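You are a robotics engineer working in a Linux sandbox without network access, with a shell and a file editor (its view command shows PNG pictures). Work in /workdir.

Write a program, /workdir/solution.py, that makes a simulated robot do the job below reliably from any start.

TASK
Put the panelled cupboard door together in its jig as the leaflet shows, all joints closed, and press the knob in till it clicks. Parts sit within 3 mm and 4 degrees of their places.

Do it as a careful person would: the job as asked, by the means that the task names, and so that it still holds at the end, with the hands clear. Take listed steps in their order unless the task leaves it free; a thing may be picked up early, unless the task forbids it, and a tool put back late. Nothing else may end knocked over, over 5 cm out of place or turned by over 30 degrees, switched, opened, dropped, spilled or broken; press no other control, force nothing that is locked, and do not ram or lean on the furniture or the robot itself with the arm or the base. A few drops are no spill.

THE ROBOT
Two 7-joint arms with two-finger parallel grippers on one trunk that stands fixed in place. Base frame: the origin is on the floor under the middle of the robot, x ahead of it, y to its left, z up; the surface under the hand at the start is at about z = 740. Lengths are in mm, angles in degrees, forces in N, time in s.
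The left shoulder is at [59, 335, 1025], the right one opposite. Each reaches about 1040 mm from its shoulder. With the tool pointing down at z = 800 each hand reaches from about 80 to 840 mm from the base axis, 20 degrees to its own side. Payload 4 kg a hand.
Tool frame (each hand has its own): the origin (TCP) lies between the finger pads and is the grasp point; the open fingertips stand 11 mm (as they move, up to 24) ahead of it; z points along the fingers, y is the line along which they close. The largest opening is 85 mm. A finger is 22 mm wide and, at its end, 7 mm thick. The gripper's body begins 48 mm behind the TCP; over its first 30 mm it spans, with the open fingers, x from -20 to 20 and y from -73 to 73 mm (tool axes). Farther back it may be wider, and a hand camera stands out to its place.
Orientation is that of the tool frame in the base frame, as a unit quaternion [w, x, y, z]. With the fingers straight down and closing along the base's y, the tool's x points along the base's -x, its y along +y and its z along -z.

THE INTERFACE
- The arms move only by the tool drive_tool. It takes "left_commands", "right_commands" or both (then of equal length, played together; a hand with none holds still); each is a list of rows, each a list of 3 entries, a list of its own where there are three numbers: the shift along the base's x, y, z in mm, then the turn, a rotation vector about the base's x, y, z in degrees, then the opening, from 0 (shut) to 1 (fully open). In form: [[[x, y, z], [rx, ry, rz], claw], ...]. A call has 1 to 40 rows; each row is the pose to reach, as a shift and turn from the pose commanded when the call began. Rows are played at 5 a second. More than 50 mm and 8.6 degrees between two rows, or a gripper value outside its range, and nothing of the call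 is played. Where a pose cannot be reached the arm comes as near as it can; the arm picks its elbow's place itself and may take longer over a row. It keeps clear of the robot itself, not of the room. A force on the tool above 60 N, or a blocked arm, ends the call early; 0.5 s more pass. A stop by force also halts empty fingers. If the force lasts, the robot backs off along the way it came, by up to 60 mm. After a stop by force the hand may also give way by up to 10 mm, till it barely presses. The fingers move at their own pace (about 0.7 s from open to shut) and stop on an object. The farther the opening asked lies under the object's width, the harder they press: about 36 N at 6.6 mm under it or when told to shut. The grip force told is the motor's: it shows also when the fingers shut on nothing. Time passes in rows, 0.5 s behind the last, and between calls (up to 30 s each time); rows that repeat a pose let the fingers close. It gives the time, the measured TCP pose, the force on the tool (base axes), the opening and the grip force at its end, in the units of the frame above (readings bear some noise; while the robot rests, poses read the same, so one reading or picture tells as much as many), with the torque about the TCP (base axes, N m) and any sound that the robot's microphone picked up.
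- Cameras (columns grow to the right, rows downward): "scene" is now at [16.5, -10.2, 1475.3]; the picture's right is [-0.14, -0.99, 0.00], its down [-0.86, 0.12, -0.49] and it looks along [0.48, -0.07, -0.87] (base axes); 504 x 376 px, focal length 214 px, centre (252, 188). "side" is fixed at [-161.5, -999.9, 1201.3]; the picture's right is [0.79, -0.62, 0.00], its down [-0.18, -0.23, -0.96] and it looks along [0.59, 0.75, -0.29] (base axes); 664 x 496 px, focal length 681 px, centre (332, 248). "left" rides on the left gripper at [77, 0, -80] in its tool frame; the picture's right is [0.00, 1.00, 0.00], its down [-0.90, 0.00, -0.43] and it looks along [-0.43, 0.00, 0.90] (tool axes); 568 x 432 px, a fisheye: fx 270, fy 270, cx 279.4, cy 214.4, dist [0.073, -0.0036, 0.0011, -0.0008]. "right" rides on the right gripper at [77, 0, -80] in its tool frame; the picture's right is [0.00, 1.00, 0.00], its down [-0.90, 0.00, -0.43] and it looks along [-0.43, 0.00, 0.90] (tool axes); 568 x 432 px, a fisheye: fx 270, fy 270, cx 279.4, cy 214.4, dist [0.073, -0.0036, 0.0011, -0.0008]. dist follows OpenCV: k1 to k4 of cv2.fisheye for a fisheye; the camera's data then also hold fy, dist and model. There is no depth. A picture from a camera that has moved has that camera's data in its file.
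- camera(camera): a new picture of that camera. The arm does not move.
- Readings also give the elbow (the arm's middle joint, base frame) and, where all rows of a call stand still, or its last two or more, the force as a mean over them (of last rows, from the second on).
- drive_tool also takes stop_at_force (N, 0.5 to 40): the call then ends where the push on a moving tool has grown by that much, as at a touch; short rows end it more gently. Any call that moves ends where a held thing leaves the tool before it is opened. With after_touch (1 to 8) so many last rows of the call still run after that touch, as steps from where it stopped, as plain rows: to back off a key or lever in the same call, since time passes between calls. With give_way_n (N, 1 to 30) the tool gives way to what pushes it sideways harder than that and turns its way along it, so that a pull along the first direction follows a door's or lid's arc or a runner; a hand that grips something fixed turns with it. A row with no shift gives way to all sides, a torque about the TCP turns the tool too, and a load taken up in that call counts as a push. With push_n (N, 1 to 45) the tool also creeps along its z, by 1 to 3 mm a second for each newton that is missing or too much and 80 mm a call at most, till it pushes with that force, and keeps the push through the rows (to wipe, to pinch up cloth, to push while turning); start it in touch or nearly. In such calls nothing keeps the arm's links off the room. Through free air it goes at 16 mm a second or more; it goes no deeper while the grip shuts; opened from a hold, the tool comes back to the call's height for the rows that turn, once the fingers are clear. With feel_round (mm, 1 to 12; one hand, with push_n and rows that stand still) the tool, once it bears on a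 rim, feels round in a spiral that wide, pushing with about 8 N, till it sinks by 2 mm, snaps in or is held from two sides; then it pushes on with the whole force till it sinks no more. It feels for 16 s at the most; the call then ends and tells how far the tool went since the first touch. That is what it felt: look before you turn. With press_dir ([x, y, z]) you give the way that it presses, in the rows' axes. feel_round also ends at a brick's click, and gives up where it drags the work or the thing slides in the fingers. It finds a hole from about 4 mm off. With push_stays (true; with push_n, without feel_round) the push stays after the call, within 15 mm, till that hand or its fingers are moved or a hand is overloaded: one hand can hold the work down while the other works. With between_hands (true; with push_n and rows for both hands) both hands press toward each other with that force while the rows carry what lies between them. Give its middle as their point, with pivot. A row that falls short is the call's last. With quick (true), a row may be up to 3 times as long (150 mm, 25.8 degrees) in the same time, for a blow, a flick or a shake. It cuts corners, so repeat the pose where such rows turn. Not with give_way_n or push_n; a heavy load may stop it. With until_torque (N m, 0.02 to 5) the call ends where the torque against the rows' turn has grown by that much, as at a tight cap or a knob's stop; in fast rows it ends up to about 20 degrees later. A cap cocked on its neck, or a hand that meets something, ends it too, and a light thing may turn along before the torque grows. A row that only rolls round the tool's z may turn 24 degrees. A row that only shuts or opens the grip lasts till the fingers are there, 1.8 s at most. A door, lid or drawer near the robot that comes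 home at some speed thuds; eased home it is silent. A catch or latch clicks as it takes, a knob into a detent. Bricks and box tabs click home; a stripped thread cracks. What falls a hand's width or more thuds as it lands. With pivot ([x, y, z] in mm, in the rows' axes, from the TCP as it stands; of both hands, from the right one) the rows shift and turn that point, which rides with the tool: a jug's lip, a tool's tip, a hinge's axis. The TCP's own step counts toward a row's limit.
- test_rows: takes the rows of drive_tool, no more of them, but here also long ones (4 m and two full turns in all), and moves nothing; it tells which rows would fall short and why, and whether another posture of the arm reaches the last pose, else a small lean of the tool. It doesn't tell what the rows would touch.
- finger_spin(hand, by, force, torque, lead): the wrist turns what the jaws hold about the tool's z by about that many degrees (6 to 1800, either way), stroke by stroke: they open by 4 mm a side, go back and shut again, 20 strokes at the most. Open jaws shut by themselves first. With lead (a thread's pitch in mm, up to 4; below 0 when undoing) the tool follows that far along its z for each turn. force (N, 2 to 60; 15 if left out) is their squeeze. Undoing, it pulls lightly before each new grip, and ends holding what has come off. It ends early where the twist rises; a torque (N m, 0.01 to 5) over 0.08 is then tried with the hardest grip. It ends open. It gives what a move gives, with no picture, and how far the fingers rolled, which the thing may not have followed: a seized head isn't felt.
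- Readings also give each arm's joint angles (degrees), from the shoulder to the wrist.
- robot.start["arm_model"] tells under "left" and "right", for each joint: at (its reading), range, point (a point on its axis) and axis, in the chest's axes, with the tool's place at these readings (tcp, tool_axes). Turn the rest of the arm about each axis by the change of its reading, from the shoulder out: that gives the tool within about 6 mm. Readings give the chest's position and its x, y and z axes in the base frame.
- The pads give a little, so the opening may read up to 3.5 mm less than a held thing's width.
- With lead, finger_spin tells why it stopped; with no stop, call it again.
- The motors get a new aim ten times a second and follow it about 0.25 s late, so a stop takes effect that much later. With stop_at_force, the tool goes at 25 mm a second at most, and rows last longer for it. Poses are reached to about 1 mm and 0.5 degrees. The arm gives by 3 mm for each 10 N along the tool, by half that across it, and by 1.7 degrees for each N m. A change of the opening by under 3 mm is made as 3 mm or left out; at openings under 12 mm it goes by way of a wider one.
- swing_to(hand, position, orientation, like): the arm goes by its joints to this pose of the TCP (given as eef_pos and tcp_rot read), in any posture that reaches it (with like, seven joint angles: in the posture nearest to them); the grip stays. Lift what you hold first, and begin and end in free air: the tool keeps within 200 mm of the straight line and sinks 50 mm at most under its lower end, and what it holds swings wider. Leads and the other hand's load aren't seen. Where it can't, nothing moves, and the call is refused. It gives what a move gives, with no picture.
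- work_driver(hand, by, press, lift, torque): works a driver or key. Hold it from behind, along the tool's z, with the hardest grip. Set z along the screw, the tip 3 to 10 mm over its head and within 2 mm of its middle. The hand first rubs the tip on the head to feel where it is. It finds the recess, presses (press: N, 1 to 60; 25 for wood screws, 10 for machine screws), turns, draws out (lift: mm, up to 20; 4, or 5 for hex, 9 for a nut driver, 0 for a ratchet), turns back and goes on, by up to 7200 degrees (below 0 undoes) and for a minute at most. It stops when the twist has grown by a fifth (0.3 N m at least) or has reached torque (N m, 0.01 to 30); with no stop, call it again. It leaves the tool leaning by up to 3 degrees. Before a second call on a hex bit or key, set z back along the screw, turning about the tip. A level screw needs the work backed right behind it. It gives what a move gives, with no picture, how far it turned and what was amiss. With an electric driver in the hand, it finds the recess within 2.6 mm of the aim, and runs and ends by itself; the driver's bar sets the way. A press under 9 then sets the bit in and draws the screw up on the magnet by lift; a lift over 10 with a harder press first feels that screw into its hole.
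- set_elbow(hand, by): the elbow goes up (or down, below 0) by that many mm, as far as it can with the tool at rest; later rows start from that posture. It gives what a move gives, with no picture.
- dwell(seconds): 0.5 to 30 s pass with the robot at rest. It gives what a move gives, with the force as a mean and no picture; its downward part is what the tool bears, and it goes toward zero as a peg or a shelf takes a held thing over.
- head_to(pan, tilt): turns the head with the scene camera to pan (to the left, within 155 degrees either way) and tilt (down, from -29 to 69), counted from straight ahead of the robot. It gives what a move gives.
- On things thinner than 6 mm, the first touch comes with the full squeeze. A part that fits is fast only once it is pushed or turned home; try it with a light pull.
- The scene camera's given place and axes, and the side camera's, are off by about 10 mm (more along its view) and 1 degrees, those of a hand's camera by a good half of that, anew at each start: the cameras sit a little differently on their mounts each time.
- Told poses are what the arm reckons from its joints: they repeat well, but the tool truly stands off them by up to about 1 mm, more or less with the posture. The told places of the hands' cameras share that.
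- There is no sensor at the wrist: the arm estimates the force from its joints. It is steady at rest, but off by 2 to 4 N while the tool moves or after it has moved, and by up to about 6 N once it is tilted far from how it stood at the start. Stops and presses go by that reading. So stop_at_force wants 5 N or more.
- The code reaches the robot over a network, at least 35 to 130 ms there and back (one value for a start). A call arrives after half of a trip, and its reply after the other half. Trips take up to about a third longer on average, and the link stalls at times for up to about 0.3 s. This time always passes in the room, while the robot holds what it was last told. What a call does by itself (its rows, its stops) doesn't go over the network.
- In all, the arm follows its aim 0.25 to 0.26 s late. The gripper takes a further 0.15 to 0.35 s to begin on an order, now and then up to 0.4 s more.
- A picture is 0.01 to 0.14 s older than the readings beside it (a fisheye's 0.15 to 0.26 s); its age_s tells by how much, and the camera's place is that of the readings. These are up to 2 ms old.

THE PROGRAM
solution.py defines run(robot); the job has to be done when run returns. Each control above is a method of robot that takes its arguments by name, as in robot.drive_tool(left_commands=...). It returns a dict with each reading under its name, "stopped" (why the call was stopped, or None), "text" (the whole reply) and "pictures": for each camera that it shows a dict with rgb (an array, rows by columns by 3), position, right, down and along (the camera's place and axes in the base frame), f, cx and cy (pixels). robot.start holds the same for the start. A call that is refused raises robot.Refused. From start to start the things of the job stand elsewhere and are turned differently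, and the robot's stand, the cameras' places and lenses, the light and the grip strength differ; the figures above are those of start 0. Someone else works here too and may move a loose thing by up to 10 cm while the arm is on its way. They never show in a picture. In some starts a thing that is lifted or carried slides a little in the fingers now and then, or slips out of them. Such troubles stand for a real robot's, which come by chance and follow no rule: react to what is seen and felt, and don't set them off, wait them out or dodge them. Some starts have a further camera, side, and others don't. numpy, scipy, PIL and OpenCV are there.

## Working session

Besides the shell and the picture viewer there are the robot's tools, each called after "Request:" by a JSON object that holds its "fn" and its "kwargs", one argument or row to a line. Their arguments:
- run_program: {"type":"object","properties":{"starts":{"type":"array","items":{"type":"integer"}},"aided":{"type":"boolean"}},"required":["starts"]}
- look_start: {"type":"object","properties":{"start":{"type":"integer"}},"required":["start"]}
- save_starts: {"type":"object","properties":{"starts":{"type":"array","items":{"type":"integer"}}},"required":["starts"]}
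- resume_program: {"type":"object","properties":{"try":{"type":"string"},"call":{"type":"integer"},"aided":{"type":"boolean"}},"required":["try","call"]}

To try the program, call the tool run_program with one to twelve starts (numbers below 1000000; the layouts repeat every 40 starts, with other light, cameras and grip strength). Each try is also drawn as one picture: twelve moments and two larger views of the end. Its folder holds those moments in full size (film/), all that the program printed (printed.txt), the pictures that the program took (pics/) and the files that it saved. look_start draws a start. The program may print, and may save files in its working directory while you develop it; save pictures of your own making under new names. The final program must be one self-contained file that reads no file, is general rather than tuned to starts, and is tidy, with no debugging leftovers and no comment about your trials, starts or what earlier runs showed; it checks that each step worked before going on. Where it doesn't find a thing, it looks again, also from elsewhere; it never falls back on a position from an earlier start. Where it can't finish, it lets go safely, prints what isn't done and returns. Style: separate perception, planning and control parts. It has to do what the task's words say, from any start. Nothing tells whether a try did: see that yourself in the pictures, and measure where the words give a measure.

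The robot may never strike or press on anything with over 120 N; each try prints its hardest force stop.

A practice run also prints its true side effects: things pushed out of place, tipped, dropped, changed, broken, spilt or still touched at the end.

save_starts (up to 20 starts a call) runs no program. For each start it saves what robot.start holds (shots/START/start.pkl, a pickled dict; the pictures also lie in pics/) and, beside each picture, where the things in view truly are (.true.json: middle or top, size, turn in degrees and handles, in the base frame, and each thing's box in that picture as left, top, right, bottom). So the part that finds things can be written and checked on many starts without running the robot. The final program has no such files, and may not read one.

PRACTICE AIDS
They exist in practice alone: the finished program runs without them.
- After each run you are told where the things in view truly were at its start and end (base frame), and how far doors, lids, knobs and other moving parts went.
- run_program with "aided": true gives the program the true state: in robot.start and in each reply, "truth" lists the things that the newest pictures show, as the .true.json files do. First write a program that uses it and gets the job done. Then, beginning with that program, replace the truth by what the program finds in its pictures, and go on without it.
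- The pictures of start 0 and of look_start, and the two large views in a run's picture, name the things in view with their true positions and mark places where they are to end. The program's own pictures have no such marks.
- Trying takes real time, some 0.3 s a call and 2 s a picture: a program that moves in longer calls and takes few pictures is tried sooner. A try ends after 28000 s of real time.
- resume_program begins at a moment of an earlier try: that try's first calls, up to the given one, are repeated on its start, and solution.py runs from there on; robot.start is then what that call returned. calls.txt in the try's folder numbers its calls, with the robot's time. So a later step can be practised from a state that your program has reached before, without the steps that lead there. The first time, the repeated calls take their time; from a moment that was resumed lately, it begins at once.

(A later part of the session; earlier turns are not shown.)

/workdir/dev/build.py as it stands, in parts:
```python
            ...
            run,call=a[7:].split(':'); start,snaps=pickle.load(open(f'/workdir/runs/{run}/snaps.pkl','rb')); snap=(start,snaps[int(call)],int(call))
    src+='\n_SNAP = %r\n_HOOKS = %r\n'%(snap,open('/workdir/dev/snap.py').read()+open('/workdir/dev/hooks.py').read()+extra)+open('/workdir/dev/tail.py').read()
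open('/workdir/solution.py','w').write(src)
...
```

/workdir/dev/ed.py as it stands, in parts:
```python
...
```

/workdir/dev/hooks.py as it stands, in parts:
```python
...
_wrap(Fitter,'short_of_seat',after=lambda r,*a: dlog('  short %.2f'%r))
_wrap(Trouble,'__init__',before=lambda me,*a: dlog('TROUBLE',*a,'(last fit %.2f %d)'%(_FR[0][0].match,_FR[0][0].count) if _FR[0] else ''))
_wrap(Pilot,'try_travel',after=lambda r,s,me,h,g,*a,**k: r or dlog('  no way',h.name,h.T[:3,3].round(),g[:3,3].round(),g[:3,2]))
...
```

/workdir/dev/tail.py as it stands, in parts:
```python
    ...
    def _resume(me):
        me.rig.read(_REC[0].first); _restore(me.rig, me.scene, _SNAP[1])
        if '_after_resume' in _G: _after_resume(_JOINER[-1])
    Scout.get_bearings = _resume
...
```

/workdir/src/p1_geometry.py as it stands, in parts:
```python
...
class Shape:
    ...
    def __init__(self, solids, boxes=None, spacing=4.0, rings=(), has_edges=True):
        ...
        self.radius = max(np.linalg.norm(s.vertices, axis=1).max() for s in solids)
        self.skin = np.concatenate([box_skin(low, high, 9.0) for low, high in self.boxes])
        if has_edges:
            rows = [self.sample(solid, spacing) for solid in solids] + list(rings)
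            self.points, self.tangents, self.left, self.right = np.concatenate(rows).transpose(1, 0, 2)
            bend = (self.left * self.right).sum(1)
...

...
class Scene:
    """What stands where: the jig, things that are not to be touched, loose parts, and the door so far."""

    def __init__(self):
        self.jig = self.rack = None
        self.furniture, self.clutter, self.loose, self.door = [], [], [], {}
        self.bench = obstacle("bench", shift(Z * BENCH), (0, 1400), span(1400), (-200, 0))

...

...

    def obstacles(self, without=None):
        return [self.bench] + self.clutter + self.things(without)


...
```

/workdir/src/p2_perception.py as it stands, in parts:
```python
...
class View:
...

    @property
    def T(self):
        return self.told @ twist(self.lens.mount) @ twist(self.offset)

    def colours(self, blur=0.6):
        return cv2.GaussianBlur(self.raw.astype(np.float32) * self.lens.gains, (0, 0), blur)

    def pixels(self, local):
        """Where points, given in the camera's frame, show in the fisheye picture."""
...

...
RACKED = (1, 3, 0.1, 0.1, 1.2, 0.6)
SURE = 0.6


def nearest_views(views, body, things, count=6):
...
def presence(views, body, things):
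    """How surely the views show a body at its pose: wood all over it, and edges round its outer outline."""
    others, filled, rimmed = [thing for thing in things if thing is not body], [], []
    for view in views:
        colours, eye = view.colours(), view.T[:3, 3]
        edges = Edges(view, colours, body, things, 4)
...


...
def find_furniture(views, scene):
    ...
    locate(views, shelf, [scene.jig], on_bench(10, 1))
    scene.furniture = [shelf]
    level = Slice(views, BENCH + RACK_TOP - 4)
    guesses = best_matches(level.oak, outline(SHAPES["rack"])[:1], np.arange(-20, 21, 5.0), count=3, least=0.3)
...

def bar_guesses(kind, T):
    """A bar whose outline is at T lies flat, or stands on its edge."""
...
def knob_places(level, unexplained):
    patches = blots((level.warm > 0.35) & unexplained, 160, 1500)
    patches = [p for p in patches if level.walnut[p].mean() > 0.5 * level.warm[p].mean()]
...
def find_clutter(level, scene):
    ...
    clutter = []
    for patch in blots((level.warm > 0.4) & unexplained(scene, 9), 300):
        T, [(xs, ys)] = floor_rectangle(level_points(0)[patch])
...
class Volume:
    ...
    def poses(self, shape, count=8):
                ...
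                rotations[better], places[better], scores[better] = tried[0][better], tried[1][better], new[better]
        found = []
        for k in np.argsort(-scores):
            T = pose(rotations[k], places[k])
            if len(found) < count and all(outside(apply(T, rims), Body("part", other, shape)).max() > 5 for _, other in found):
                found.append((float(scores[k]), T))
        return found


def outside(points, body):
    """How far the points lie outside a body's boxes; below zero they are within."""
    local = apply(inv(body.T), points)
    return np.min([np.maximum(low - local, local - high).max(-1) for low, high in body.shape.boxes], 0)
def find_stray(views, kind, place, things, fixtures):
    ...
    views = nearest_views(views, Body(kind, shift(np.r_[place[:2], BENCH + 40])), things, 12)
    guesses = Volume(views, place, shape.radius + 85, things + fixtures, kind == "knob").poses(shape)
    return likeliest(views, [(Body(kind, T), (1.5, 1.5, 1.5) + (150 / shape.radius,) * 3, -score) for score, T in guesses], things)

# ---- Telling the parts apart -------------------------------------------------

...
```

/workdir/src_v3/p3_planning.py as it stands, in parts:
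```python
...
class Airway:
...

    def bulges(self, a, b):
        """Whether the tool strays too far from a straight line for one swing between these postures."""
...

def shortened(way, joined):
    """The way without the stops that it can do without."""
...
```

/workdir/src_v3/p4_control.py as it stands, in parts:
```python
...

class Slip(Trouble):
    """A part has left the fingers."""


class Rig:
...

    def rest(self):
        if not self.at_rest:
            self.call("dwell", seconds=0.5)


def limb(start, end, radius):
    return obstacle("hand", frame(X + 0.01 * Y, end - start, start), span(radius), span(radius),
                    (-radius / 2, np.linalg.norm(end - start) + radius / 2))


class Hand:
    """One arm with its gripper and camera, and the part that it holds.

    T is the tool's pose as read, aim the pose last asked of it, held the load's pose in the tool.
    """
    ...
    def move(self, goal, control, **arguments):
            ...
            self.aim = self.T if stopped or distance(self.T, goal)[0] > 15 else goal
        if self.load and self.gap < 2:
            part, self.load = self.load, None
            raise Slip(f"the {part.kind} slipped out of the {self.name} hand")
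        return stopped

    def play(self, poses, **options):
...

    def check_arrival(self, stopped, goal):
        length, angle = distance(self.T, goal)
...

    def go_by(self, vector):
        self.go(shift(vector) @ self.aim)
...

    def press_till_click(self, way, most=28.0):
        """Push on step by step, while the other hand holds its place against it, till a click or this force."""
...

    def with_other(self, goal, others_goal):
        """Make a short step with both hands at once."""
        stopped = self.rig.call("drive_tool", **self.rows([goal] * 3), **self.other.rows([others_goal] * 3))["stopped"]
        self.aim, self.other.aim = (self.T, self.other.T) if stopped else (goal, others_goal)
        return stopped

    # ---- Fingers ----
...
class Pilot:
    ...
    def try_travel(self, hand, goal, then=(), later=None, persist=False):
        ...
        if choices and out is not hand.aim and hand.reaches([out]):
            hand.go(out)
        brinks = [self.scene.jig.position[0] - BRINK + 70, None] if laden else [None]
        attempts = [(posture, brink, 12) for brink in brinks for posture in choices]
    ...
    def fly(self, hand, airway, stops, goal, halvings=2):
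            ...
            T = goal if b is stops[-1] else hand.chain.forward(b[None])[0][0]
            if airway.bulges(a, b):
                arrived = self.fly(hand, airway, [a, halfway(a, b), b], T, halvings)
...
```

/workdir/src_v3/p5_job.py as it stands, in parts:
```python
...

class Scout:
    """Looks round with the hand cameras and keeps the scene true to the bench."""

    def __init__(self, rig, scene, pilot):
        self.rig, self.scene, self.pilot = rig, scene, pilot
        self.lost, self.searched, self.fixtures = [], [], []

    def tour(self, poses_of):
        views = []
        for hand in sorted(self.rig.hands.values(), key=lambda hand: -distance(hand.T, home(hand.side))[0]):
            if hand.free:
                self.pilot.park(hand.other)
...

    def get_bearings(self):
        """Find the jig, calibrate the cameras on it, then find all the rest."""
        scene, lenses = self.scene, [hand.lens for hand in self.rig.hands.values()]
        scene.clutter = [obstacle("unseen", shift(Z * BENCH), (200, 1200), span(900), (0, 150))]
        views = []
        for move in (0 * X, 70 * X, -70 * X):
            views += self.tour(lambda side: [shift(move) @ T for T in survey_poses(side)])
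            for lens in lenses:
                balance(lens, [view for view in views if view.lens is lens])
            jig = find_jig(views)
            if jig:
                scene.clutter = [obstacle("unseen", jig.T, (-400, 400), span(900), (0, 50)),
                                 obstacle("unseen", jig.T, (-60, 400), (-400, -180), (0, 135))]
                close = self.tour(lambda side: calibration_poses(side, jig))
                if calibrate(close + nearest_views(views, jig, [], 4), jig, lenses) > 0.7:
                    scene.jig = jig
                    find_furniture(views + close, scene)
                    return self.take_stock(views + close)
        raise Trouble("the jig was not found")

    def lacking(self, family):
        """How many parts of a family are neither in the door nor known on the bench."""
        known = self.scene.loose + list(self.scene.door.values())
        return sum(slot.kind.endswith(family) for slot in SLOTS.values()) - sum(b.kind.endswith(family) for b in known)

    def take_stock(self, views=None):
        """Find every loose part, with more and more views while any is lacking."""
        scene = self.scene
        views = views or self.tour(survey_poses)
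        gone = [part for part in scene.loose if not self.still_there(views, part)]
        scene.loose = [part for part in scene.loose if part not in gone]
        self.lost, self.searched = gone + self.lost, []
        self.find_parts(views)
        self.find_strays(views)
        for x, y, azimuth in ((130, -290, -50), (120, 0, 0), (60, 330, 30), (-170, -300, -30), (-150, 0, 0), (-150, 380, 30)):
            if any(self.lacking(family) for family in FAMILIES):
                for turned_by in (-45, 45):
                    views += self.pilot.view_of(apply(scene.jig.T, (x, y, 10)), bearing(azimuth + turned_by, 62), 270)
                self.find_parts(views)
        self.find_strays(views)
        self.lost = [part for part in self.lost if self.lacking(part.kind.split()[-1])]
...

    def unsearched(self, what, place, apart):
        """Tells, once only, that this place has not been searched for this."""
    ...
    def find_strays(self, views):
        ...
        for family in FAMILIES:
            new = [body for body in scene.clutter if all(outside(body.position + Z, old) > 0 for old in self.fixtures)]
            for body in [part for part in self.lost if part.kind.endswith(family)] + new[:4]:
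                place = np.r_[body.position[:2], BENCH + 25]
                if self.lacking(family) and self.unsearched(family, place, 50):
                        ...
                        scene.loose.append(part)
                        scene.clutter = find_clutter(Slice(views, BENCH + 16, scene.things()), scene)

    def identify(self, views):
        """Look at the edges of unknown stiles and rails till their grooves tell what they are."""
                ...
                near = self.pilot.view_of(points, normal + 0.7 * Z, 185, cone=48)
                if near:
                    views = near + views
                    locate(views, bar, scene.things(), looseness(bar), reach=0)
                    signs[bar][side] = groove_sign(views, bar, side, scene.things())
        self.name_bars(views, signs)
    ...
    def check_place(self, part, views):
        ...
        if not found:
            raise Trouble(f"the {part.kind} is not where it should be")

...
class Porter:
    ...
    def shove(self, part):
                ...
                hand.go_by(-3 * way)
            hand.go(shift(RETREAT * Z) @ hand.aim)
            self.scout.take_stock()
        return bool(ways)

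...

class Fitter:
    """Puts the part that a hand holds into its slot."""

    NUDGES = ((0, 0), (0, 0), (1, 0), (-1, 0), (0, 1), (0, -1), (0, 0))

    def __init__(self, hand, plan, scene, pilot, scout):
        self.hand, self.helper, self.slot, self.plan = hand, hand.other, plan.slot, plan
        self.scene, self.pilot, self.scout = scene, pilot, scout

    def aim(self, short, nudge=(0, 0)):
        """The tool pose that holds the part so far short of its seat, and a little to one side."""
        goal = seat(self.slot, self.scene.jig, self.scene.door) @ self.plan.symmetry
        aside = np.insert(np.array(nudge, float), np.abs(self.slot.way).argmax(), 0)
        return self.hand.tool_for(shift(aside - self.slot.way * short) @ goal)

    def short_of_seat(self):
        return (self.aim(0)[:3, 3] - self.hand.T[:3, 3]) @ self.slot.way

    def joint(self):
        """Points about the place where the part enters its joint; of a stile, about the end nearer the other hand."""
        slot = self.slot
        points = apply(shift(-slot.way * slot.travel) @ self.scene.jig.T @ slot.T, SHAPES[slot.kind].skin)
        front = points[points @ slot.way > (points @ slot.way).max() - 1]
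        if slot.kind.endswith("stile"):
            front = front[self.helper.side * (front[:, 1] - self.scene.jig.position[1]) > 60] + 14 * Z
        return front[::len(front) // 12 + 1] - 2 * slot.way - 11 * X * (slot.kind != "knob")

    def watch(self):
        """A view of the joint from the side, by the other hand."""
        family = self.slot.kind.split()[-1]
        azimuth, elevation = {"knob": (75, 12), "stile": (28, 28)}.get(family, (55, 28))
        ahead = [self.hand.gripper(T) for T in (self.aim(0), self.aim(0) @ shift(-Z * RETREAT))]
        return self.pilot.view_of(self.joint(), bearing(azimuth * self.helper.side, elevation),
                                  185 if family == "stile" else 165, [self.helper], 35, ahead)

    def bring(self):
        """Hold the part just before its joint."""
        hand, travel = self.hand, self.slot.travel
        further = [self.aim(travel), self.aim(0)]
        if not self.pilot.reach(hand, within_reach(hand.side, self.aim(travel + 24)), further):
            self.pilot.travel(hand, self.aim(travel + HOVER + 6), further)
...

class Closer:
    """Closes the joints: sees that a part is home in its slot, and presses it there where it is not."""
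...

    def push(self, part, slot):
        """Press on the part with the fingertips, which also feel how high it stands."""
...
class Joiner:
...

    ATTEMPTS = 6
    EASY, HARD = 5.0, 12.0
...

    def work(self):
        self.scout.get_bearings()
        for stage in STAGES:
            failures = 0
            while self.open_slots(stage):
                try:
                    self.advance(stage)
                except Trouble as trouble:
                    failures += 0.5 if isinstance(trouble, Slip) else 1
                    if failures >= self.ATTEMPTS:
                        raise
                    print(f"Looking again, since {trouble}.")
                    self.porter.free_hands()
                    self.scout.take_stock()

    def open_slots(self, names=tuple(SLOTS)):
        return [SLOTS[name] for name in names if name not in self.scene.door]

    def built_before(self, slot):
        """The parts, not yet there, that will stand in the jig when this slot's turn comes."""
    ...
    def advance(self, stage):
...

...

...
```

View /tmp/o.png

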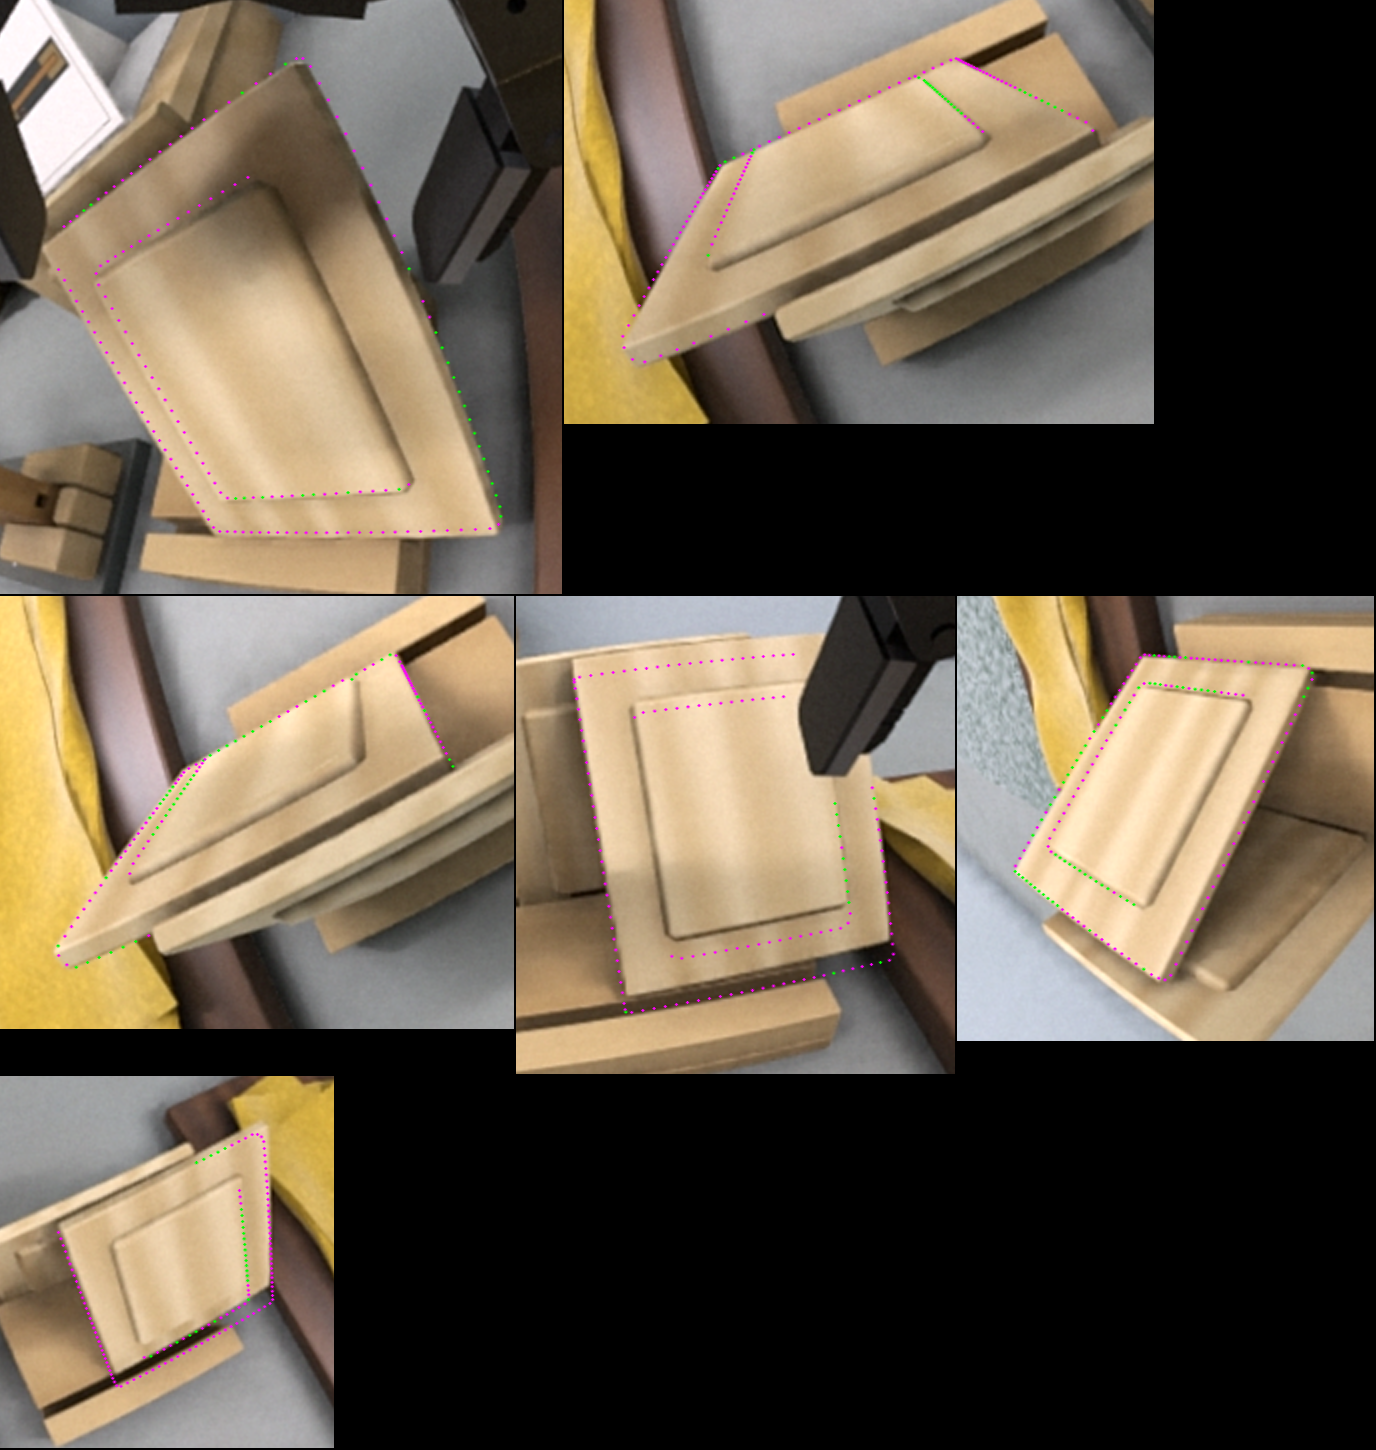

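```bash
cd /workdir; python - <<'EOF'
import sys; sys.path.insert(0,'dev')
from ed import *
# ---- geometry
sub('g','''    """What stands where: the jig, things that are not to be touched, loose parts, and the door so far."""

    def __init__(self):
        self.jig = self.rack = None
        self.furniture, self.clutter, self.loose, self.door = [], [], [], {}
''','''    """What stands where: the jig, things and unseen spaces to keep clear of, loose parts, and the door so far."""

    def __init__(self):
        self.jig = self.rack = None
        self.furniture, self.clutter, self.unseen, self.loose, self.door = [], [], [], [], {}
''')
sub('g','return [self.bench] + self.clutter + self.things(without)','return [self.bench] + self.clutter + self.unseen + self.things(without)')
sub('g','''    @property
    def position(self):
        return self.T[:3, 3]
''','''    @property
    def position(self):
        return self.T[:3, 3]

    @property
    def family(self):
        return self.kind.split()[-1]
''')
sub('g','''        self.skin = np.concatenate([box_skin(low, high, 9.0) for low, high in self.boxes])
        if has_edges:
''','''        if has_edges:
            self.skin = np.concatenate([box_skin(low, high, 9.0) for low, high in self.boxes])
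''')
# ---- perception
sub('p','''    scene.furniture = [shelf]
''','''    scene.furniture = [shelf, obstacle("wall", shelf.T, (125, 210), span(900), (0, 900))]
''')
sub('p','''SURE = 0.6
''','''SURE = 0.6
PRESENT = {"stile": 0.7, "rail": 0.7, "panel": 0.4, "knob": 0.5}
''')
sub('p','''    others, filled, rimmed = [thing for thing in things if thing is not body], [], []
    for view in views:
''','''    others, filled, rimmed = [thing for thing in things if thing is not body], [], []
    for view in nearest_views(views, body, things):
''')
sub('p','''def bar_guesses(kind, T):''','''def find_racked(views, panel, things):
    """The panel that stands in this one's slot of the rack, also some way along it; None if there is none."""
    guesses = [(panel.at(panel.T @ shift(along * X)), abs(along) / 400) for along in (0, -14, 14, -28, 28)]
    for guess, _ in guesses:
        locate(views, guess, things, RACKED)
    worth, best = max(((presence(views, guess, things) - handicap, guess) for guess, handicap in guesses), key=lambda pair: pair[0])
    return best if worth > PRESENT["panel"] else None


def bar_guesses(kind, T):''')
sub('p','patches = blots((level.warm > 0.35) & unexplained, 160, 1500)','patches = blots((level.warm > 0.35) & unexplained, 160, 1500)')
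sub('p','for patch in blots((level.warm > 0.4) & unexplained(scene, 9), 300):','for patch in blots((level.warm > 0.3) & unexplained(scene, 9), 300):')
cut('p','''    guesses = Volume(views, place, shape.radius + 85''','''# ---- Telling the parts apart''','''    found = []
    for score, T in Volume(views, place, shape.radius + 85, things + fixtures, kind == "knob").poses(shape):
        part = Body(kind, T)
        for spread in (4.0, 2.0):
            locate(views, part, things, (spread,) * 3 + (80 * spread / shape.radius,) * 3, reach=24)
        worth = presence(views, part, things)
        found += [(worth + 0.3 * score, part)] * (worth > max(PRESENT[kind], 0.55))
    return max(found, key=lambda pair: pair[0])[1] if found else None


''')
# ---- planning
cut('n','''    def bulges(self, a, b):''','''def shortened(''','''    def too_wide(self, a, b):
        """Whether the tool strays too far from a straight line, or turns too far, for one swing between these postures."""
        tools = self.chain.forward(np.linspace(a, b, 13))[0]
        places = tools[:, :3, 3]
        bulge = np.linalg.norm(places - np.linspace(places[0], places[-1], 13), axis=1).max()
        turns = distance(tools[0], tools[-1])[1] > 90 and abs(halfway(a, b)[5]) >= BENT_WRIST
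        return turns or bulge > 120 or places[:, 2].min() < places[[0, -1], 2].min() - 25


''')
sub('c','airway.bulges(a, b)','airway.too_wide(a, b)')
# ---- control
sub('c','''    def rest(self):
        if not self.at_rest:
            self.call("dwell", seconds=0.5)
''','''    def rest(self):
        if not self.at_rest:
            self.call("dwell", seconds=0.5)
        self.check_loads()

    def check_loads(self, stopped=None):
        """Raise Slip if a hand has lost its part; where a stop says so, the fingers first get the time to shut."""
        if "left the tool" in str(stopped):
            self.call("dwell", seconds=2.0)
        for hand in self.hands.values():
            if hand.load and hand.gap < 2:
                part, hand.load = hand.load, None
                raise Slip(part, f"the {part.kind} slipped out of the {hand.name} hand")
''')
sub('c','''class Slip(Trouble):
    """A part has left the fingers."""
''','''class Astray(Trouble):
    """A part is not where it was thought to be."""

    def __init__(self, part, message):
        super().__init__(message)
        self.part = part


class Slip(Astray):
    """A part has left the fingers."""
''')
sub('c','''        if self.load and self.gap < 2:
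            part, self.load = self.load, None
            raise Slip(f"the {part.kind} slipped out of the {self.name} hand")
        return stopped
''','''        self.rig.check_loads(stopped)
        return stopped
''')
cut('c','    def check_arrival(','    def go_by(','''    def check_arrival(self, stopped, goal, slack=8.0):
        length, angle = distance(self.T, goal)
        if stopped or length > slack or angle > slack / 2:
            raise Trouble(f"the {self.name} hand did not get through ({stopped or 'it fell short'})")

    def go(self, goal, within=2.5, slack=8.0):
        """Go straight through free air, and once take up what the arm then misses the goal by."""
        stopped = self.play(along_path([self.aim, goal], 25, 5))
        if not stopped and within < distance(self.T, goal)[0] < 12 and np.linalg.norm(self.force) < 12:
            self.aim = self.T
            stopped = self.play(along_path([self.aim, goal], 25, 5))
        self.check_arrival(stopped, goal, slack)

''')
sub('c','            hand.go(out)\n','            hand.go(out, slack=40)\n')
cut('c','    def press_till_click(','    def with_other(','''    def press_till_click(self, way, room, most=26.0):
        """Push on step by step, while the other hand holds its place against it, till a click, this force or room."""
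        holder, clicks = self.other, self.rig.clicks
        stand, start, force, aim = holder.T, self.T, self.force, holder.aim
        for _ in range(24):
            strayed, yielded = step_between(start, self.T)[0], step_between(stand, holder.T)[0]
            if self.rig.clicks > clicks or (force - self.force) @ way > most or (strayed - yielded) @ way > room:
                break
            goal = shift(1.5 * way - 0.7 * (strayed - way * (strayed @ way))) @ self.aim
            if self.with_other(goal, shift(np.clip(-yielded, -3, 3)) @ holder.aim):
                break
        self.with_other(self.T, aim)

''')
sub('c','''(self.T, self.other.T) if stopped else (goal, others_goal)
''','''(self.T, self.other.T) if stopped else (goal, others_goal)
        self.rig.check_loads(stopped)
''')
# ---- job
cut('j','class Scout:','    def tour(','''class Scout:
    """Looks round with the hand cameras and keeps the scene true to the bench."""

    HEIGHTS = {"stile": 60, "rail": 60, "panel": 130}  # how high a fallen part may stand

    def __init__(self, rig, scene, pilot):
        self.rig, self.scene, self.pilot = rig, scene, pilot
        self.lost, self.searched, self.fixtures, self.recent = [], [], [], []
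        self.up_to_date = False

''')
cut('j','    def get_bearings(','    def unsearched(','''    def get_bearings(self):
        """Find the jig, calibrate the cameras on it, then find the furniture."""
        scene, lenses = self.scene, [hand.lens for hand in self.rig.hands.values()]
        scene.unseen = [obstacle("unseen", shift(Z * BENCH), (200, 1200), span(900), (0, 150))]
        views = []
        for move in (0 * X, 70 * X, -70 * X):
            views += self.tour(lambda side: [shift(move) @ T for T in survey_poses(side)])
            for lens in lenses:
                balance(lens, [view for view in views if view.lens is lens])
            jig = find_jig(views)
            if jig:
                scene.unseen = [obstacle("unseen", jig.T, (-400, 400), span(900), (0, 50)),
                                obstacle("unseen", jig.T, (-60, 400), (-400, -180), (0, 135))]
                close = self.tour(lambda side: calibration_poses(side, jig))
                if calibrate(close + nearest_views(views, jig, [], 4), jig, lenses) > 0.7:
                    scene.jig, self.recent = jig, views + close
                    return find_furniture(self.recent, scene)
        raise Trouble("the jig was not found")

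    def lacking(self, family):
        """How many parts of a family are neither in the door nor known on the bench."""
        known = self.scene.loose + list(self.scene.door.values())
        return sum(slot.kind.endswith(family) for slot in SLOTS.values()) - sum(b.kind.endswith(family) for b in known)

    def lose(self, part):
        if part in self.scene.loose:
            self.scene.loose.remove(part)
            self.lost.insert(0, part)
        self.keep_high()

    def keep_high(self):
        """While a part is lacking, the hands keep as high over the whole bench as it may stand."""
        heights = [height for family, height in self.HEIGHTS.items() if self.lacking(family)]
        self.scene.unseen = [obstacle("unseen", self.scene.jig.T, (-BRINK, 400), span(900), (0, max(heights)))] if heights else []

    def take_stock(self):
        """Find every loose part, with more and more views while any is lacking."""
        scene = self.scene
        views, self.recent, self.searched = self.recent or self.tour(survey_poses), [], []
        for part in [part for part in scene.loose if not self.still_there(views, part)]:
            self.lose(part)
        self.find_parts(views)
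        self.find_strays(views)
        for x, y, azimuth in ((130, -290, -50), (120, 0, 0), (60, 330, 30), (-170, -300, -30), (-150, 0, 0), (-150, 380, 30)):
            if any(self.lacking(family) for family in FAMILIES):
                for turned_by in (-45, 45):
                    views += self.pilot.view_of(apply(scene.jig.T, (x, y, 10)), bearing(azimuth + turned_by, 62), 270)
                self.find_parts(views)
        self.find_strays(views)
        self.lost = [part for part in self.lost if self.lacking(part.family)]
        self.fixtures = self.fixtures or scene.clutter
        tallest = max([body.shape.boxes[0, 1, 2] for body in scene.unseen] + [0])
        scene.unseen = [obstacle("unseen", body.T, *np.transpose(body.shape.boxes[0])[:2], (0, tallest))
                        for body in self.newcomers() if tallest]
        self.identify(views)
        self.up_to_date = True

    def still_there(self, views, part):
        twin, others = part.at(part.T), self.scene.things(part)
        locate(views, twin, others, looseness(part), reach=0)
        return presence(views, twin, others) > PRESENT[part.family] and distance(twin.T, part.T)[0] < 4

    def find_parts(self, views):
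        scene = self.scene
        for place in racked_panels(scene.rack)[::-1] if scene.rack else []:
            if self.lacking("panel") and all(np.linalg.norm(body.position - place.position) > 45 for body in scene.loose):
                panel = find_racked(views, place, scene.things())
                scene.loose += [panel] if panel else []
        tall = [body for body in scene.things() if body.kind == "panel" or body in scene.door.values()]
        level = Slice(views, BENCH + 16, tall)
        wood = level.oak * unexplained(scene, 3)
        for family in ("stile", "rail"):
            if self.lacking(family):
                scene.loose += find_bars(views, wood, family, self.lacking(family), scene.things())
        scene.clutter = find_clutter(level, scene)
        self.keep_high()
        for place in knob_places(level, unexplained(scene, 3))[:3]:
            if self.lacking("knob") and self.unsearched("blot", place, 20):
                close = [view for azimuth in (-50, 50) for view in self.pilot.view_of(place, bearing(azimuth, 58), 165)]
                knob = likeliest(close or views, knob_guesses(place), scene.things())
                scene.loose += [knob] if knob else []
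        scene.clutter = find_clutter(level, scene)

    def newcomers(self):
        """The clutter that was not there at first; before that is known, all of it."""
        return [body for body in self.scene.clutter if all(outside(body.position + Z, old) > 0 for old in self.fixtures)]

''')
sub('j','''            new = [body for body in scene.clutter if all(outside(body.position + Z, old) > 0 for old in self.fixtures)]
            for body in [part for part in self.lost if part.kind.endswith(family)] + new[:4]:
''','''            for body in [part for part in self.lost if part.family == family] + self.newcomers()[:4]:
''')
sub('j','''                        scene.clutter = find_clutter(Slice(views, BENCH + 16, scene.things()), scene)
''','''                        scene.clutter = find_clutter(Slice(views, BENCH + 16, scene.things()), scene)
                        self.keep_high()
''')
sub('j','''                if near:
                    views = near + views
''','''                if near:
                    self.check_place(bar, near)
                    views = near + views
''')
sub('j','raise Trouble(f"the {part.kind} is not where it should be")','raise Astray(part, f"the {part.kind} is not where it should be")')
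sub('j','''            hand.go(shift(RETREAT * Z) @ hand.aim)
            self.scout.take_stock()
''','''            hand.go(shift(RETREAT * Z) @ hand.aim)
            self.scout.up_to_date = False
''')
cut('j','class Fitter:','class Closer:','''class Fitter:
    """Puts the part that a hand holds into its slot."""

    NUDGES = ((0, 0), (0, 0), (1, 0), (-1, 0), (0, 1), (0, -1), (0, 0))

    def __init__(self, hand, plan, scene, pilot, scout):
        self.hand, self.helper, self.slot, self.plan = hand, hand.other, plan.slot, plan
        self.scene, self.pilot, self.scout = scene, pilot, scout

    def aim(self, short, nudge=(0, 0)):
        """The tool pose that holds the part so far short of its seat, and a little to one side."""
        goal = seat(self.slot, self.scene.jig, self.scene.door) @ self.plan.symmetry
        aside = np.insert(np.array(nudge, float), np.abs(self.slot.way).argmax(), 0)
        return self.hand.tool_for(shift(aside - self.slot.way * short) @ goal)

    def short_of_seat(self):
        return (self.aim(0)[:3, 3] - self.hand.T[:3, 3]) @ self.slot.way

    def joint(self):
        """Points about the place where the part enters its joint; of a stile, about the end nearer the other hand."""
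        slot = self.slot
        points = apply(shift(-slot.way * slot.travel) @ self.scene.jig.T @ slot.T, SHAPES[slot.kind].skin)
        front = points[points @ slot.way > (points @ slot.way).max() - 1]
        if slot.kind.endswith("stile"):
            front = front[self.helper.side * (front[:, 1] - self.scene.jig.position[1]) > 60] + 14 * Z
        return front[::len(front) // 12 + 1] - 2 * slot.way - 11 * X * (slot.kind != "knob")

    def watch_from(self, azimuth, elevation, away=165, cone=35):
        """A view of the joint by the other hand, which keeps out of this one's way."""
        ahead = [self.hand.gripper(T) for T in (self.aim(0), self.aim(0) @ shift(-Z * RETREAT))]
        return self.pilot.view_of(self.joint(), bearing(azimuth * self.helper.side, elevation), away, [self.helper], cone, ahead)

    def watch(self):
        return self.watch_from(28, 28, 185) if self.slot.kind.endswith("stile") else self.watch_from(55, 28)

    def bring(self):
        """Hold the part a little before its joint, and see how it lies in the fingers."""
        hand, travel = self.hand, self.slot.travel
        further = [self.aim(travel), self.aim(0)]
        if not self.pilot.reach(hand, within_reach(hand.side, self.aim(travel + 24)), further):
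            self.pilot.travel(hand, self.aim(travel + HOVER + 6), further)
        self.scout.measure_load(hand, [hand.look()] + self.watch())

    def line_up(self, roughly=False):
        """Correct the part's place just before its joint by what both cameras show; gives their last views."""
        for _ in range(3):
            self.hand.go(self.aim(self.slot.travel + HOVER))
            views = [self.hand.look(), self.helper.look()]
            self.scout.measure_load(self.hand, views, roughly)
            length, angle = distance(self.hand.T, self.aim(self.slot.travel + HOVER))
            if length < 1.8 and angle < 0.9:
                break
            roughly = False
        return views

    def slide_in(self, nudge):
        """Lower the part by feel; tells whether it has gone home."""
        self.hand.go(self.aim(self.slot.travel + 3, nudge), within=0.5)
        self.hand.feel(self.aim(-6, nudge), 8)
        if self.short_of_seat() < self.slot.travel - 8:
            self.hand.feel(self.aim(-9, nudge), 18)
        return self.short_of_seat() < 2.0

    def insert(self):
        """Put the part in; where it lands on a rim, draw it back, look again and try a little to the side."""
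        for number, nudge in enumerate(self.NUDGES):
            self.line_up(roughly=number > 0)
            if self.slide_in(nudge):
                return
            self.hand.go_by(self.slot.way * (self.short_of_seat() - self.slot.travel - HOVER))
        raise Trouble(f"the {self.slot.name} does not go in")

    def fit_part(self):
        """Bring the part, put it in and let go."""
        self.bring()
        self.insert()
        self.hand.let_go()


class KnobFitter(Fitter):
    """Puts the knob's pin into its hole and presses it home, while the other hand holds the stile against it."""

    NUDGES = [(0, 0)] + [1.4 * turn(Z, angle)[:2, 0] for angle in (0, 180, 60, 240, 120, 300)]
    SPAN = THICKNESS + 16

    def watch(self):
        return self.watch_from(75, 12)

    def brace(self):
        """Take hold of the top stile beside the hole; gives the helper's pose there."""
        helper, stile = self.helper, self.scene.door["top stile"]
        ways = braces(stile, helper.side, self.aim(-2), Boxes(self.scene.obstacles(stile)))
        for _ in range(3):
            _, tool = self.pilot.approach(ways, self.SPAN, lambda T: T @ shift(-Z * RETREAT))
            if helper.ease_to(tool) and helper.shut(THICKNESS):
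                return tool
            self.unbrace(tool)
            ways = [way for way in ways if distance(way[2], tool)[0] > 25]
        raise Trouble("the top stile cannot be held")

    def unbrace(self, tool):
        self.helper.open(self.SPAN)
        self.helper.go(tool @ shift(-Z * RETREAT))

    def probe(self, nudge):
        """Push the pin on lightly, step by step; tells whether it has found the hole, and else draws it back."""
        hand, helper, way, travel = self.hand, self.helper, self.slot.way, self.slot.travel
        hand.go(self.aim(travel + 3, nudge), within=0.3)
        self.pilot.rig.rest()
        stand, force = helper.T, helper.force
        for depth in np.arange(2.0, 16, 2.0):
            stopped = hand.play([self.aim(travel - depth, nudge)] * 3)
            if self.short_of_seat() + step_between(stand, helper.T)[0] @ way < travel - 6:
                return True
            if stopped or (helper.force - force) @ way > 6.5:
                break
        hand.go(self.aim(travel + 3, nudge))
        return False

    def insert(self):
        for number in range(3):
            if number:
                self.bring()
            views = self.line_up()
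            self.scout.measure_load(self.hand, views + self.watch_from(60, 68, 150, 25), roughly=False)
            tool = self.brace()
            found = any(self.probe(nudge) for nudge in self.NUDGES)
            if found:
                self.hand.press_till_click(self.slot.way, self.short_of_seat() + 6)
            self.unbrace(tool)
            if found:
                return
        raise Trouble("the knob does not go in")


''')
cut('j','    def work(self):','    def open_slots(','''    def work(self):
        self.scout.get_bearings()
        for stage in STAGES:
            failures = 0
            while self.open_slots(stage):
                try:
                    if not self.scout.up_to_date:
                        self.porter.free_hands()
                        self.scout.take_stock()
                    self.advance(stage)
                except Trouble as trouble:
                    failures += 0.5 if isinstance(trouble, Astray) else 1
                    if failures >= self.ATTEMPTS:
                        raise
                    print(f"Looking again, since {trouble}.")
                    self.scout.up_to_date = False
                    if isinstance(trouble, Astray):
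                        self.scout.lose(trouble.part)
        self.closer.inspect()

''')
sub('j','ATTEMPTS = 6','ATTEMPTS = 7')
sub('j','''        Fitter(hand, plan, self.scene, self.pilot, self.scout).fit_part()
''','''        fitter = KnobFitter if plan.slot.kind == "knob" else Fitter
        fitter(hand, plan, self.scene, self.pilot, self.scout).fit_part()
''')
sub('j','''    def push(self, part, slot):''','''    def inspect(self):
        """Look the finished door over from both sides; a top stile that has risen is pressed down again."""
        corners = [(apply(self.scene.jig.T, (-10, 110 * side, 160)), bearing(30 * side, 25)) for side in (LEFT, RIGHT)]
        views = [view for point, toward in corners for view in self.pilot.view_of(point, toward, 200)]
        stile = self.scene.door.pop("top stile")
        self.scene.loose.append(stile)
        self.close(stile, SLOTS["top stile"], views)

    def push(self, part, slot):''')
sub('j','slots[0].kind.endswith(part.kind.split()[-1])','slots[0].kind.endswith(part.family)')
sub('j','''        family = part.kind.split()[-1]
        if self.shoved.count(family) >= 5:
            return False
        self.shoved.append(family)
''','''        if self.shoved.count(part.family) >= 5:
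            return False
        self.shoved.append(part.family)
''')
EOF
cat dev/mock.py | head -150; cat dev/mock_extra.py
```

```text
"""Kinematic dry run of planning and control on true layouts (no pictures)."""
import sys, os, pickle, time
os.environ['REPLAY']='1'; os.environ['OMP_NUM_THREADS']='1'; os.environ['OPENBLAS_NUM_THREADS']='1'
exec(compile(open('/workdir/solution.py').read(),'sol','exec'))
exec('\n'.join(l for l in open('/workdir/dev/dbg.py').read().split('\n') if not l.startswith('for _f in')))
class Fake:
    class Refused(Exception): pass
    def __init__(s,n):
        s.start=pickle.load(open(f'/workdir/shots/{n}/start.pkl','rb')); s.r={k:v for k,v in s.start.items() if k!='pictures'}; s.r['clock']=0; s.width={}; s.swings=0
        s.T={h:qpose(s.start,h) for h in ('left','right')}; s.chain={}
    def reply(s,text=''):
        for h in s.T:
            x,y,z,w=Rotation.from_matrix(s.T[h][:3,:3]).as_quat(); s.r[h+'_eef_pos']=s.T[h][:3,3].tolist(); s.r[h+'_tcp_rot']=[w,x,y,z]
            s.r[h+'_elbow']=s.chain[h].forward(np.array([s.r[h+'_joint angles']]))[1][0]
        return dict(s.r,stopped=None,text=text)
    def follow(s,h,rows):
        q=np.array(s.r[h+'_joint angles']); T0=s.T[h]; T=T0
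        for m,r,c in rows:
            T=pose(Rotation.from_rotvec(r,degrees=True).as_matrix()@T0[:3,:3],T0[:3,3]+m)
            if distance(T,T0)[0]<1e-6 and distance(T,T0)[1]<1e-6: continue
            cost,J=strains(1 if h=='left' else -1,T[None]); d=np.abs(J[0]-q).sum(1)+np.where(np.isfinite(cost[0]),0,1e5)
            if d.min()>=1e5: return None,None
            q=J[0,d.argmin()]
        return T,q
    def drive_tool(s,**k):
        for h in s.T:
            rows=k.get(h+'_commands')
            if rows:
                assert 1<=len(rows)<=40
                T,q=s.follow(h,rows)
                if T is not None: s.T[h]=T; s.r[h+'_joint angles']=q
                s.r[h+'_finger_gap']=rows[-1][2]*85 if rows[-1][2]>0 else s.width[h]
                s.r['clock']+=0.6+0.2*len(rows)
        return dict(s.reply(),heard='snap')
    def test_rows(s,**k):
        h=list(k)[0].split('_')[0]
        return {'text':'ok' if s.follow(h,k[h+'_commands'])[0] is not None else 'rows fall short'}
    def swing_to(s,hand,position,orientation,like):
        w,x,y,z=orientation; s.T[hand]=pose(Rotation.from_quat([x,y,z,w]).as_matrix(),position); s.r[hand+'_joint angles']=like; s.r['clock']+=3.9; s.swings+=1
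        return s.reply()
    def dwell(s,seconds): s.r['clock']+=1; return s.reply()
Joiner.ATTEMPTS=1
def dry(n,edit=None):
    _LOG.clear(); _N[0]=0
    F=Fake(n); rec=_Rec(F); J=Joiner(rec); tr=truth_scene(n)
    if edit: edit(tr)
    for h in J.rig.hands.values(): F.chain[h.name]=h.chain
    def bearings(me):
        for k in ('jig','rack','furniture','clutter','loose'): setattr(me.scene,k,getattr(tr,k))
    Scout.get_bearings=bearings
    Scout.take_stock=lambda me,v=None:None
    Scout.check_place=Scout.measure_load=lambda *a,**k:None
    Hand.look=lambda h:type('V',(),{'T':h.T@CAMERA})
    def looks_home(me,v,p,sl): p.T=me.scene.jig.T@sl.T; return True
    Scout.looks_home=looks_home
    if not hasattr(Hand,'_shut'): Hand._shut=Hand.shut
    def shut(h,w): F.width[h.name]=w; return h._shut(w)
    Hand.shut=shut
    exec(open('/workdir/dev/mock_extra.py').read(),globals(),{'F':F,'J':J}) if os.path.exists('/workdir/dev/mock_extra.py') else None
    t=time.process_time(); err=''
    try: J.work(); J.leave()
    except Trouble as e: err='FAIL '+str(e)
    L='\n'.join(_LOG); open(f'/tmp/mock_{n}.txt','w').write(L)
    print(n,'clock %d'%F.r['clock'],'swings',F.swings,'cpu %d'%(time.process_time()-t),'lays',[l.split('LAY ')[1].split(' [')[0] for l in _LOG if 'LAY' in l],'hand',L.count('HANDOVER'),'noway',L.count('no way'),'nopost',L.count('post []'),'costs',[l.split()[-1] for l in _LOG if 'INSTALL' in l],[l[6:70] for l in _LOG if 'TROUBLE' in l][:3],err,flush=True)
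    return J
if __name__=='__main__':
    for n in eval(sys.argv[1]): dry(n)
def _sh(me,part,J=J,_o=Porter.__dict__.get('_shove0') or Porter.shove):
    w=shoves(part,me.scene); r=_o(me,part)
    if r: part.T=shift(w[0][3]*SHOVE*0.8)@part.T
    return r
if not hasattr(Porter,'_shove0'): Porter._shove0=Porter.shove
Porter.shove=_sh
```

```bash
cd /workdir; python - <<'EOF'
import sys; sys.path.insert(0,'dev')
from ed import *
sub('j','''        self.find_parts(views)
        self.find_strays(views)
        for x, y''','''        self.find_parts(views)
        self.find_in_slots()
        self.find_strays(views)
        for x, y''')
sub('j','''    def newcomers(self):''','''    def find_in_slots(self):
        """A part that was lost right before its slot may have stayed in it."""
        scene = self.scene
        for part, slot in itertools.product(self.lost, SLOTS.values()):
            goal = scene.jig.T @ slot.T
            move = goal[:3, 3] - part.position
            guess = part.at(shift(slot.way * (move @ slot.way)) @ part.T)
            if part.kind == slot.kind and slot.name not in scene.door and self.lacking(part.family) and engaged(guess, slot, scene.jig):
                near = [view for azimuth in (-55, 55) for view in self.pilot.view_of(guess.position, bearing(azimuth, 30), 230)]
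                locate(near, guess, scene.things(), np.r_[1 + 3 * np.abs(slot.way), 1, 1, 1])
                scene.loose += [guess] * (presence(near, guess, scene.things()) > PRESENT[part.family])

    def newcomers(self):''')
s=open('dev/mock.py').read()
s=s.replace("Scout.take_stock=lambda me,v=None:None","Scout.take_stock=lambda me:setattr(me,'up_to_date',True)")
s=s.replace("    Scout.check_place=Scout","    tr.furniture.append(obstacle('wall',tr.furniture[0].T,(125,210),span(900),(0,900)))\n    Scout.check_place=Scout")
open('dev/mock.py','w').write(s)
s=open('dev/tail.py').read()
s=s.replace("        if '_after_resume'","        me.up_to_date = _SNAP[1].get('fresh', True); me.fixtures = list(me.scene.clutter)\n        if len(me.scene.furniture) < 2: me.scene.furniture.append(obstacle('wall', me.scene.furniture[0].T, (125, 210), span(900), (0, 900)))\n        _restore_scout(me, _SNAP[1])\n        if '_after_resume'")
open('dev/tail.py','w').write(s)
s=open('dev/snap.py').read()
s=s.replace("                hands={","                fresh=J.scout.up_to_date, lost=[B(b) for b in J.scout.lost], fixtures=[B(b) for b in J.scout.fixtures],\n                hands={")
s+='''def _restore_scout(me, S):
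    B = lambda b: b and Body(b[0], np.array(b[1]), b[2] and Shape([block(*zip(*x)) for x in b[2]], has_edges=False))
    if 'lost' in S: me.lost, me.fixtures = [B(b) for b in S['lost']], [B(b) for b in S['fixtures']]
    if not me.up_to_date: me.keep_high()
'''
open('dev/snap.py','w').write(s)
s=open('dev/hooks.py').read()
s=s.replace("before=lambda me,*a: dlog('TROUBLE',*a,","before=lambda me,*a: dlog('TROUBLE',*a,")
s+='''_wrap(KnobFitter,'probe',after=lambda r,s,me,n: dlog('  probe',np.round(n,1),r,me.hand.T[:3,3],me.hand.force,me.helper.T[:3,3],me.helper.force))
_wrap(_G,'presence',after=lambda r,s,v,b,t: (r<PRESENT.get(b.family,0)+0.12 or b.kind=='panel') and r>0.3 and dlog('    presence',b.kind,b.position.round(),'%.2f'%r))
'''
open('dev/hooks.py','w').write(s)
EOF
python dev/build.py; (timeout 500 python dev/mock.py "[19,20]" &  timeout 500 python dev/mock.py "[1,21]"; wait); for r in 59 60 61; do grep -B3 "INSTALL knob" runs/021_start$r/log.txt | grep snap | head -1; done
```

```text
2960 lines
19 clock 560 swings 89 cpu 17 lays ['knob'] hand 2 noway 3 nopost 0 costs ['2.5', '0.0', '0.1', '0.9', '0.0', '0.1', '2.4', '0.0'] [] 
20 clock 647 swings 112 cpu 18 lays ['knob'] hand 2 noway 5 nopost 0 costs ['2.4', '0.0', '0.2', '0.4', '0.0', '0.1', '2.5', '0.0'] [] 
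1 clock 611 swings 99 cpu 35 lays ['knob'] hand 2 noway 4 nopost 0 costs ['2.5', '0.0', '0.1', '0.9', '0.0', '0.1', '2.6', '0.0'] [] 
21 clock 594 swings 97 cpu 18 lays ['knob'] hand 2 noway 6 nopost 0 costs ['2.4', '0.0', '0.0', '0.3', '0.1', '0.8', '2.8', '0.0'] [] 
[491]   snap 491
[432]   snap 432
[444]   snap 443
```

```bash
cd /workdir; cat > /tmp/s.py <<'EOF'
import pickle,glob,os,numpy as np
np.set_printoptions(precision=0,suppress=True)
for f in sorted(glob.glob('/workdir/runs/02[01]_*/tape.pkl')):
    st,tape=pickle.load(open(f,'rb'))
    for h in ('left','right'):
        held=None
        for n,(nm,k,r) in enumerate(tape,1):
            if isinstance(r,tuple) or h+'_finger_gap' not in r: continue
            c=k.get(h+'_commands'); g=r[h+'_finger_gap']
            if c and c[-1][2]>0: held=None
            elif c and held is None and g>8 and c[-1][2]==0: held=(r['clock'],np.array(r[h+'_eef_pos']),g,n); trace=[]
            elif held:
                trace.append((nm[:2],round(r['clock']-held[0],1),(np.array(r[h+'_eef_pos'])-held[1]).round().tolist(),round(g)))
                if g<2: print(f[14:25],n,h[0],'w',round(held[2]),trace[-3:] if len(trace)>3 else trace,len(trace)); held=None
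EOF
python /tmp/s.py | cut -c1-210
```

```text
020_start42 329 l w 36 [('dr', 1.0, [0.0, -0.0, 34.0], 36), ('dr', 2.1, [0.0, 0.0, 59.0], 36), ('sw', 4.5, [8.0, 19.0, 63.0], 0)] 3
020_start42 570 l w 36 [('dr', 1.0, [-1.0, -1.0, 34.0], 30), ('dr', 1.7, [-0.0, 3.0, 36.0], 0)] 2
020_start42 615 l w 36 [('dr', 1.0, [0.0, -0.0, 35.0], 30), ('sw', 1.9, [0.0, -0.0, 34.0], 0)] 2
020_start42 729 r w 28 [('dr', 1.0, [0.0, 0.0, 34.0], 28), ('sw', 6.2, [-5.0, -12.0, 56.0], 0)] 2
020_start43 352 r w 14 [('dr', 1.0, [0.0, -0.0, 50.0], 14), ('sw', 1.9, [-0.0, 0.0, 50.0], 0)] 2
020_start49 299 r w 14 [('dr', 1.1, [1.0, -0.0, 50.0], 0)] 1
021_start48 305 l w 36 [('sw', 9.9, [-0.0, 0.0, 33.0], 36), ('dr', 11.2, [-26.0, 0.0, 34.0], 25), ('sw', 12.6, [-26.0, 0.0, 34.0], 0)] 6
021_start48 389 r w 36 [('dr', 1.2, [0.0, 1.0, 34.0], 25), ('dr', 2.7, [-0.0, 0.0, 114.0], 0)] 2
021_start48 955 r w 14 [('dr', 0.9, [-0.0, 0.0, 50.0], 14), ('sw', 2.9, [-13.0, 210.0, 147.0], 0)] 2
021_start50 305 r w 14 [('dr', 0.9, [-0.0, 0.0, 49.0], 14), ('sw', 2.6, [22.0, 18.0, 99.0], 0)] 2
021_start51 109 l w 36 [('dr', 1.2, [-0.0, -0.0, 34.0], 0)] 1
021_start51 319 r w 36 [('dr', 10.2, [1.0, 0.0, 59.0], 36), ('sw', 13.1, [22.0, 135.0, 130.0], 21), ('sw', 14.8, [-52.0, 180.0, 54.0], 0)] 7
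021_start51 454 r w 14 [('dr', 0.9, [-0.0, -0.0, 51.0], 12), ('sw', 1.6, [-0.0, -0.0, 51.0], 0)] 2
021_start51 496 r w 14 [('dr', 1.0, [-1.0, 0.0, 50.0], 7), ('sw', 1.6, [-0.0, 0.0, 51.0], 0)] 2
021_start54 503 l w 36 [('dr', 1.1, [0.0, -0.0, 35.0], 36), ('sw', 4.3, [3.0, 42.0, 40.0], 12), ('sw', 8.9, [-310.0, 133.0, 150.0], 0)] 3
021_start59 401 l w 36 [('dr', 1.0, [0.0, 0.0, 34.0], 36), ('sw', 4.6, [-144.0, 23.0, 114.0], 0)] 2
```

```bash
cd /workdir; cat > dev/drops.py <<'EOF'
_DR={'n':{}, 'rng':None}
_ODDS={'panel':0.6,'knob':0.45,'stile':0.2,'rail':0.15}
def _drop(pick,st,me,part,ways):
    h=me.rig.hands[pick.side]
    if _DR['rng'] is None: _DR['rng']=np.random.default_rng(int(abs(sum(_REC[0].first['right_eef_pos'])*1000+_REC[0].first['left_eef_pos'][0]*77)))
    rng=_DR['rng']; fam=part.family
    if _DR['n'].get(fam,0)>=1 or rng.random()>_ODDS[fam]: return
    _DR['n'][fam]=_DR['n'].get(fam,0)+1
    to=unit((me.scene.jig.position-(120,0,0)-h.T[:3,3])*(1,1,0)); fixed=Boxes(me.scene.obstacles(part)+h.other.bodies())
    for _ in range(8):
        v=turn(Z,rng.uniform(-70,70))[:3,:3]@to*rng.choice([0,20,50,110])+Z*rng.uniform(0,55)
        path=[shift(Z*v[2])@h.aim,shift(v)@h.aim]
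        if clearance(along_path([h.aim]+path,8,5),h.boxes(),fixed).min()>6 and np.isfinite(strain(h.side,path)).all():
            h.go(path[0]); h.go(path[1]); break
    dlog('DROP',part.kind,part.position,v)
    h.load=None; h.claw=min(1.0,(h.gap+7)/85); h.play([h.aim]*4); h.claw=0.0; h.play([h.aim]*6); h.load=part
    me.rig.check_loads()
_wrap(Porter,'take',after=_drop)
EOF
python dev/build.py dev/drops.py; rm -rf src_v4; cp -r src src_v4
```

```text
2960 lines
```

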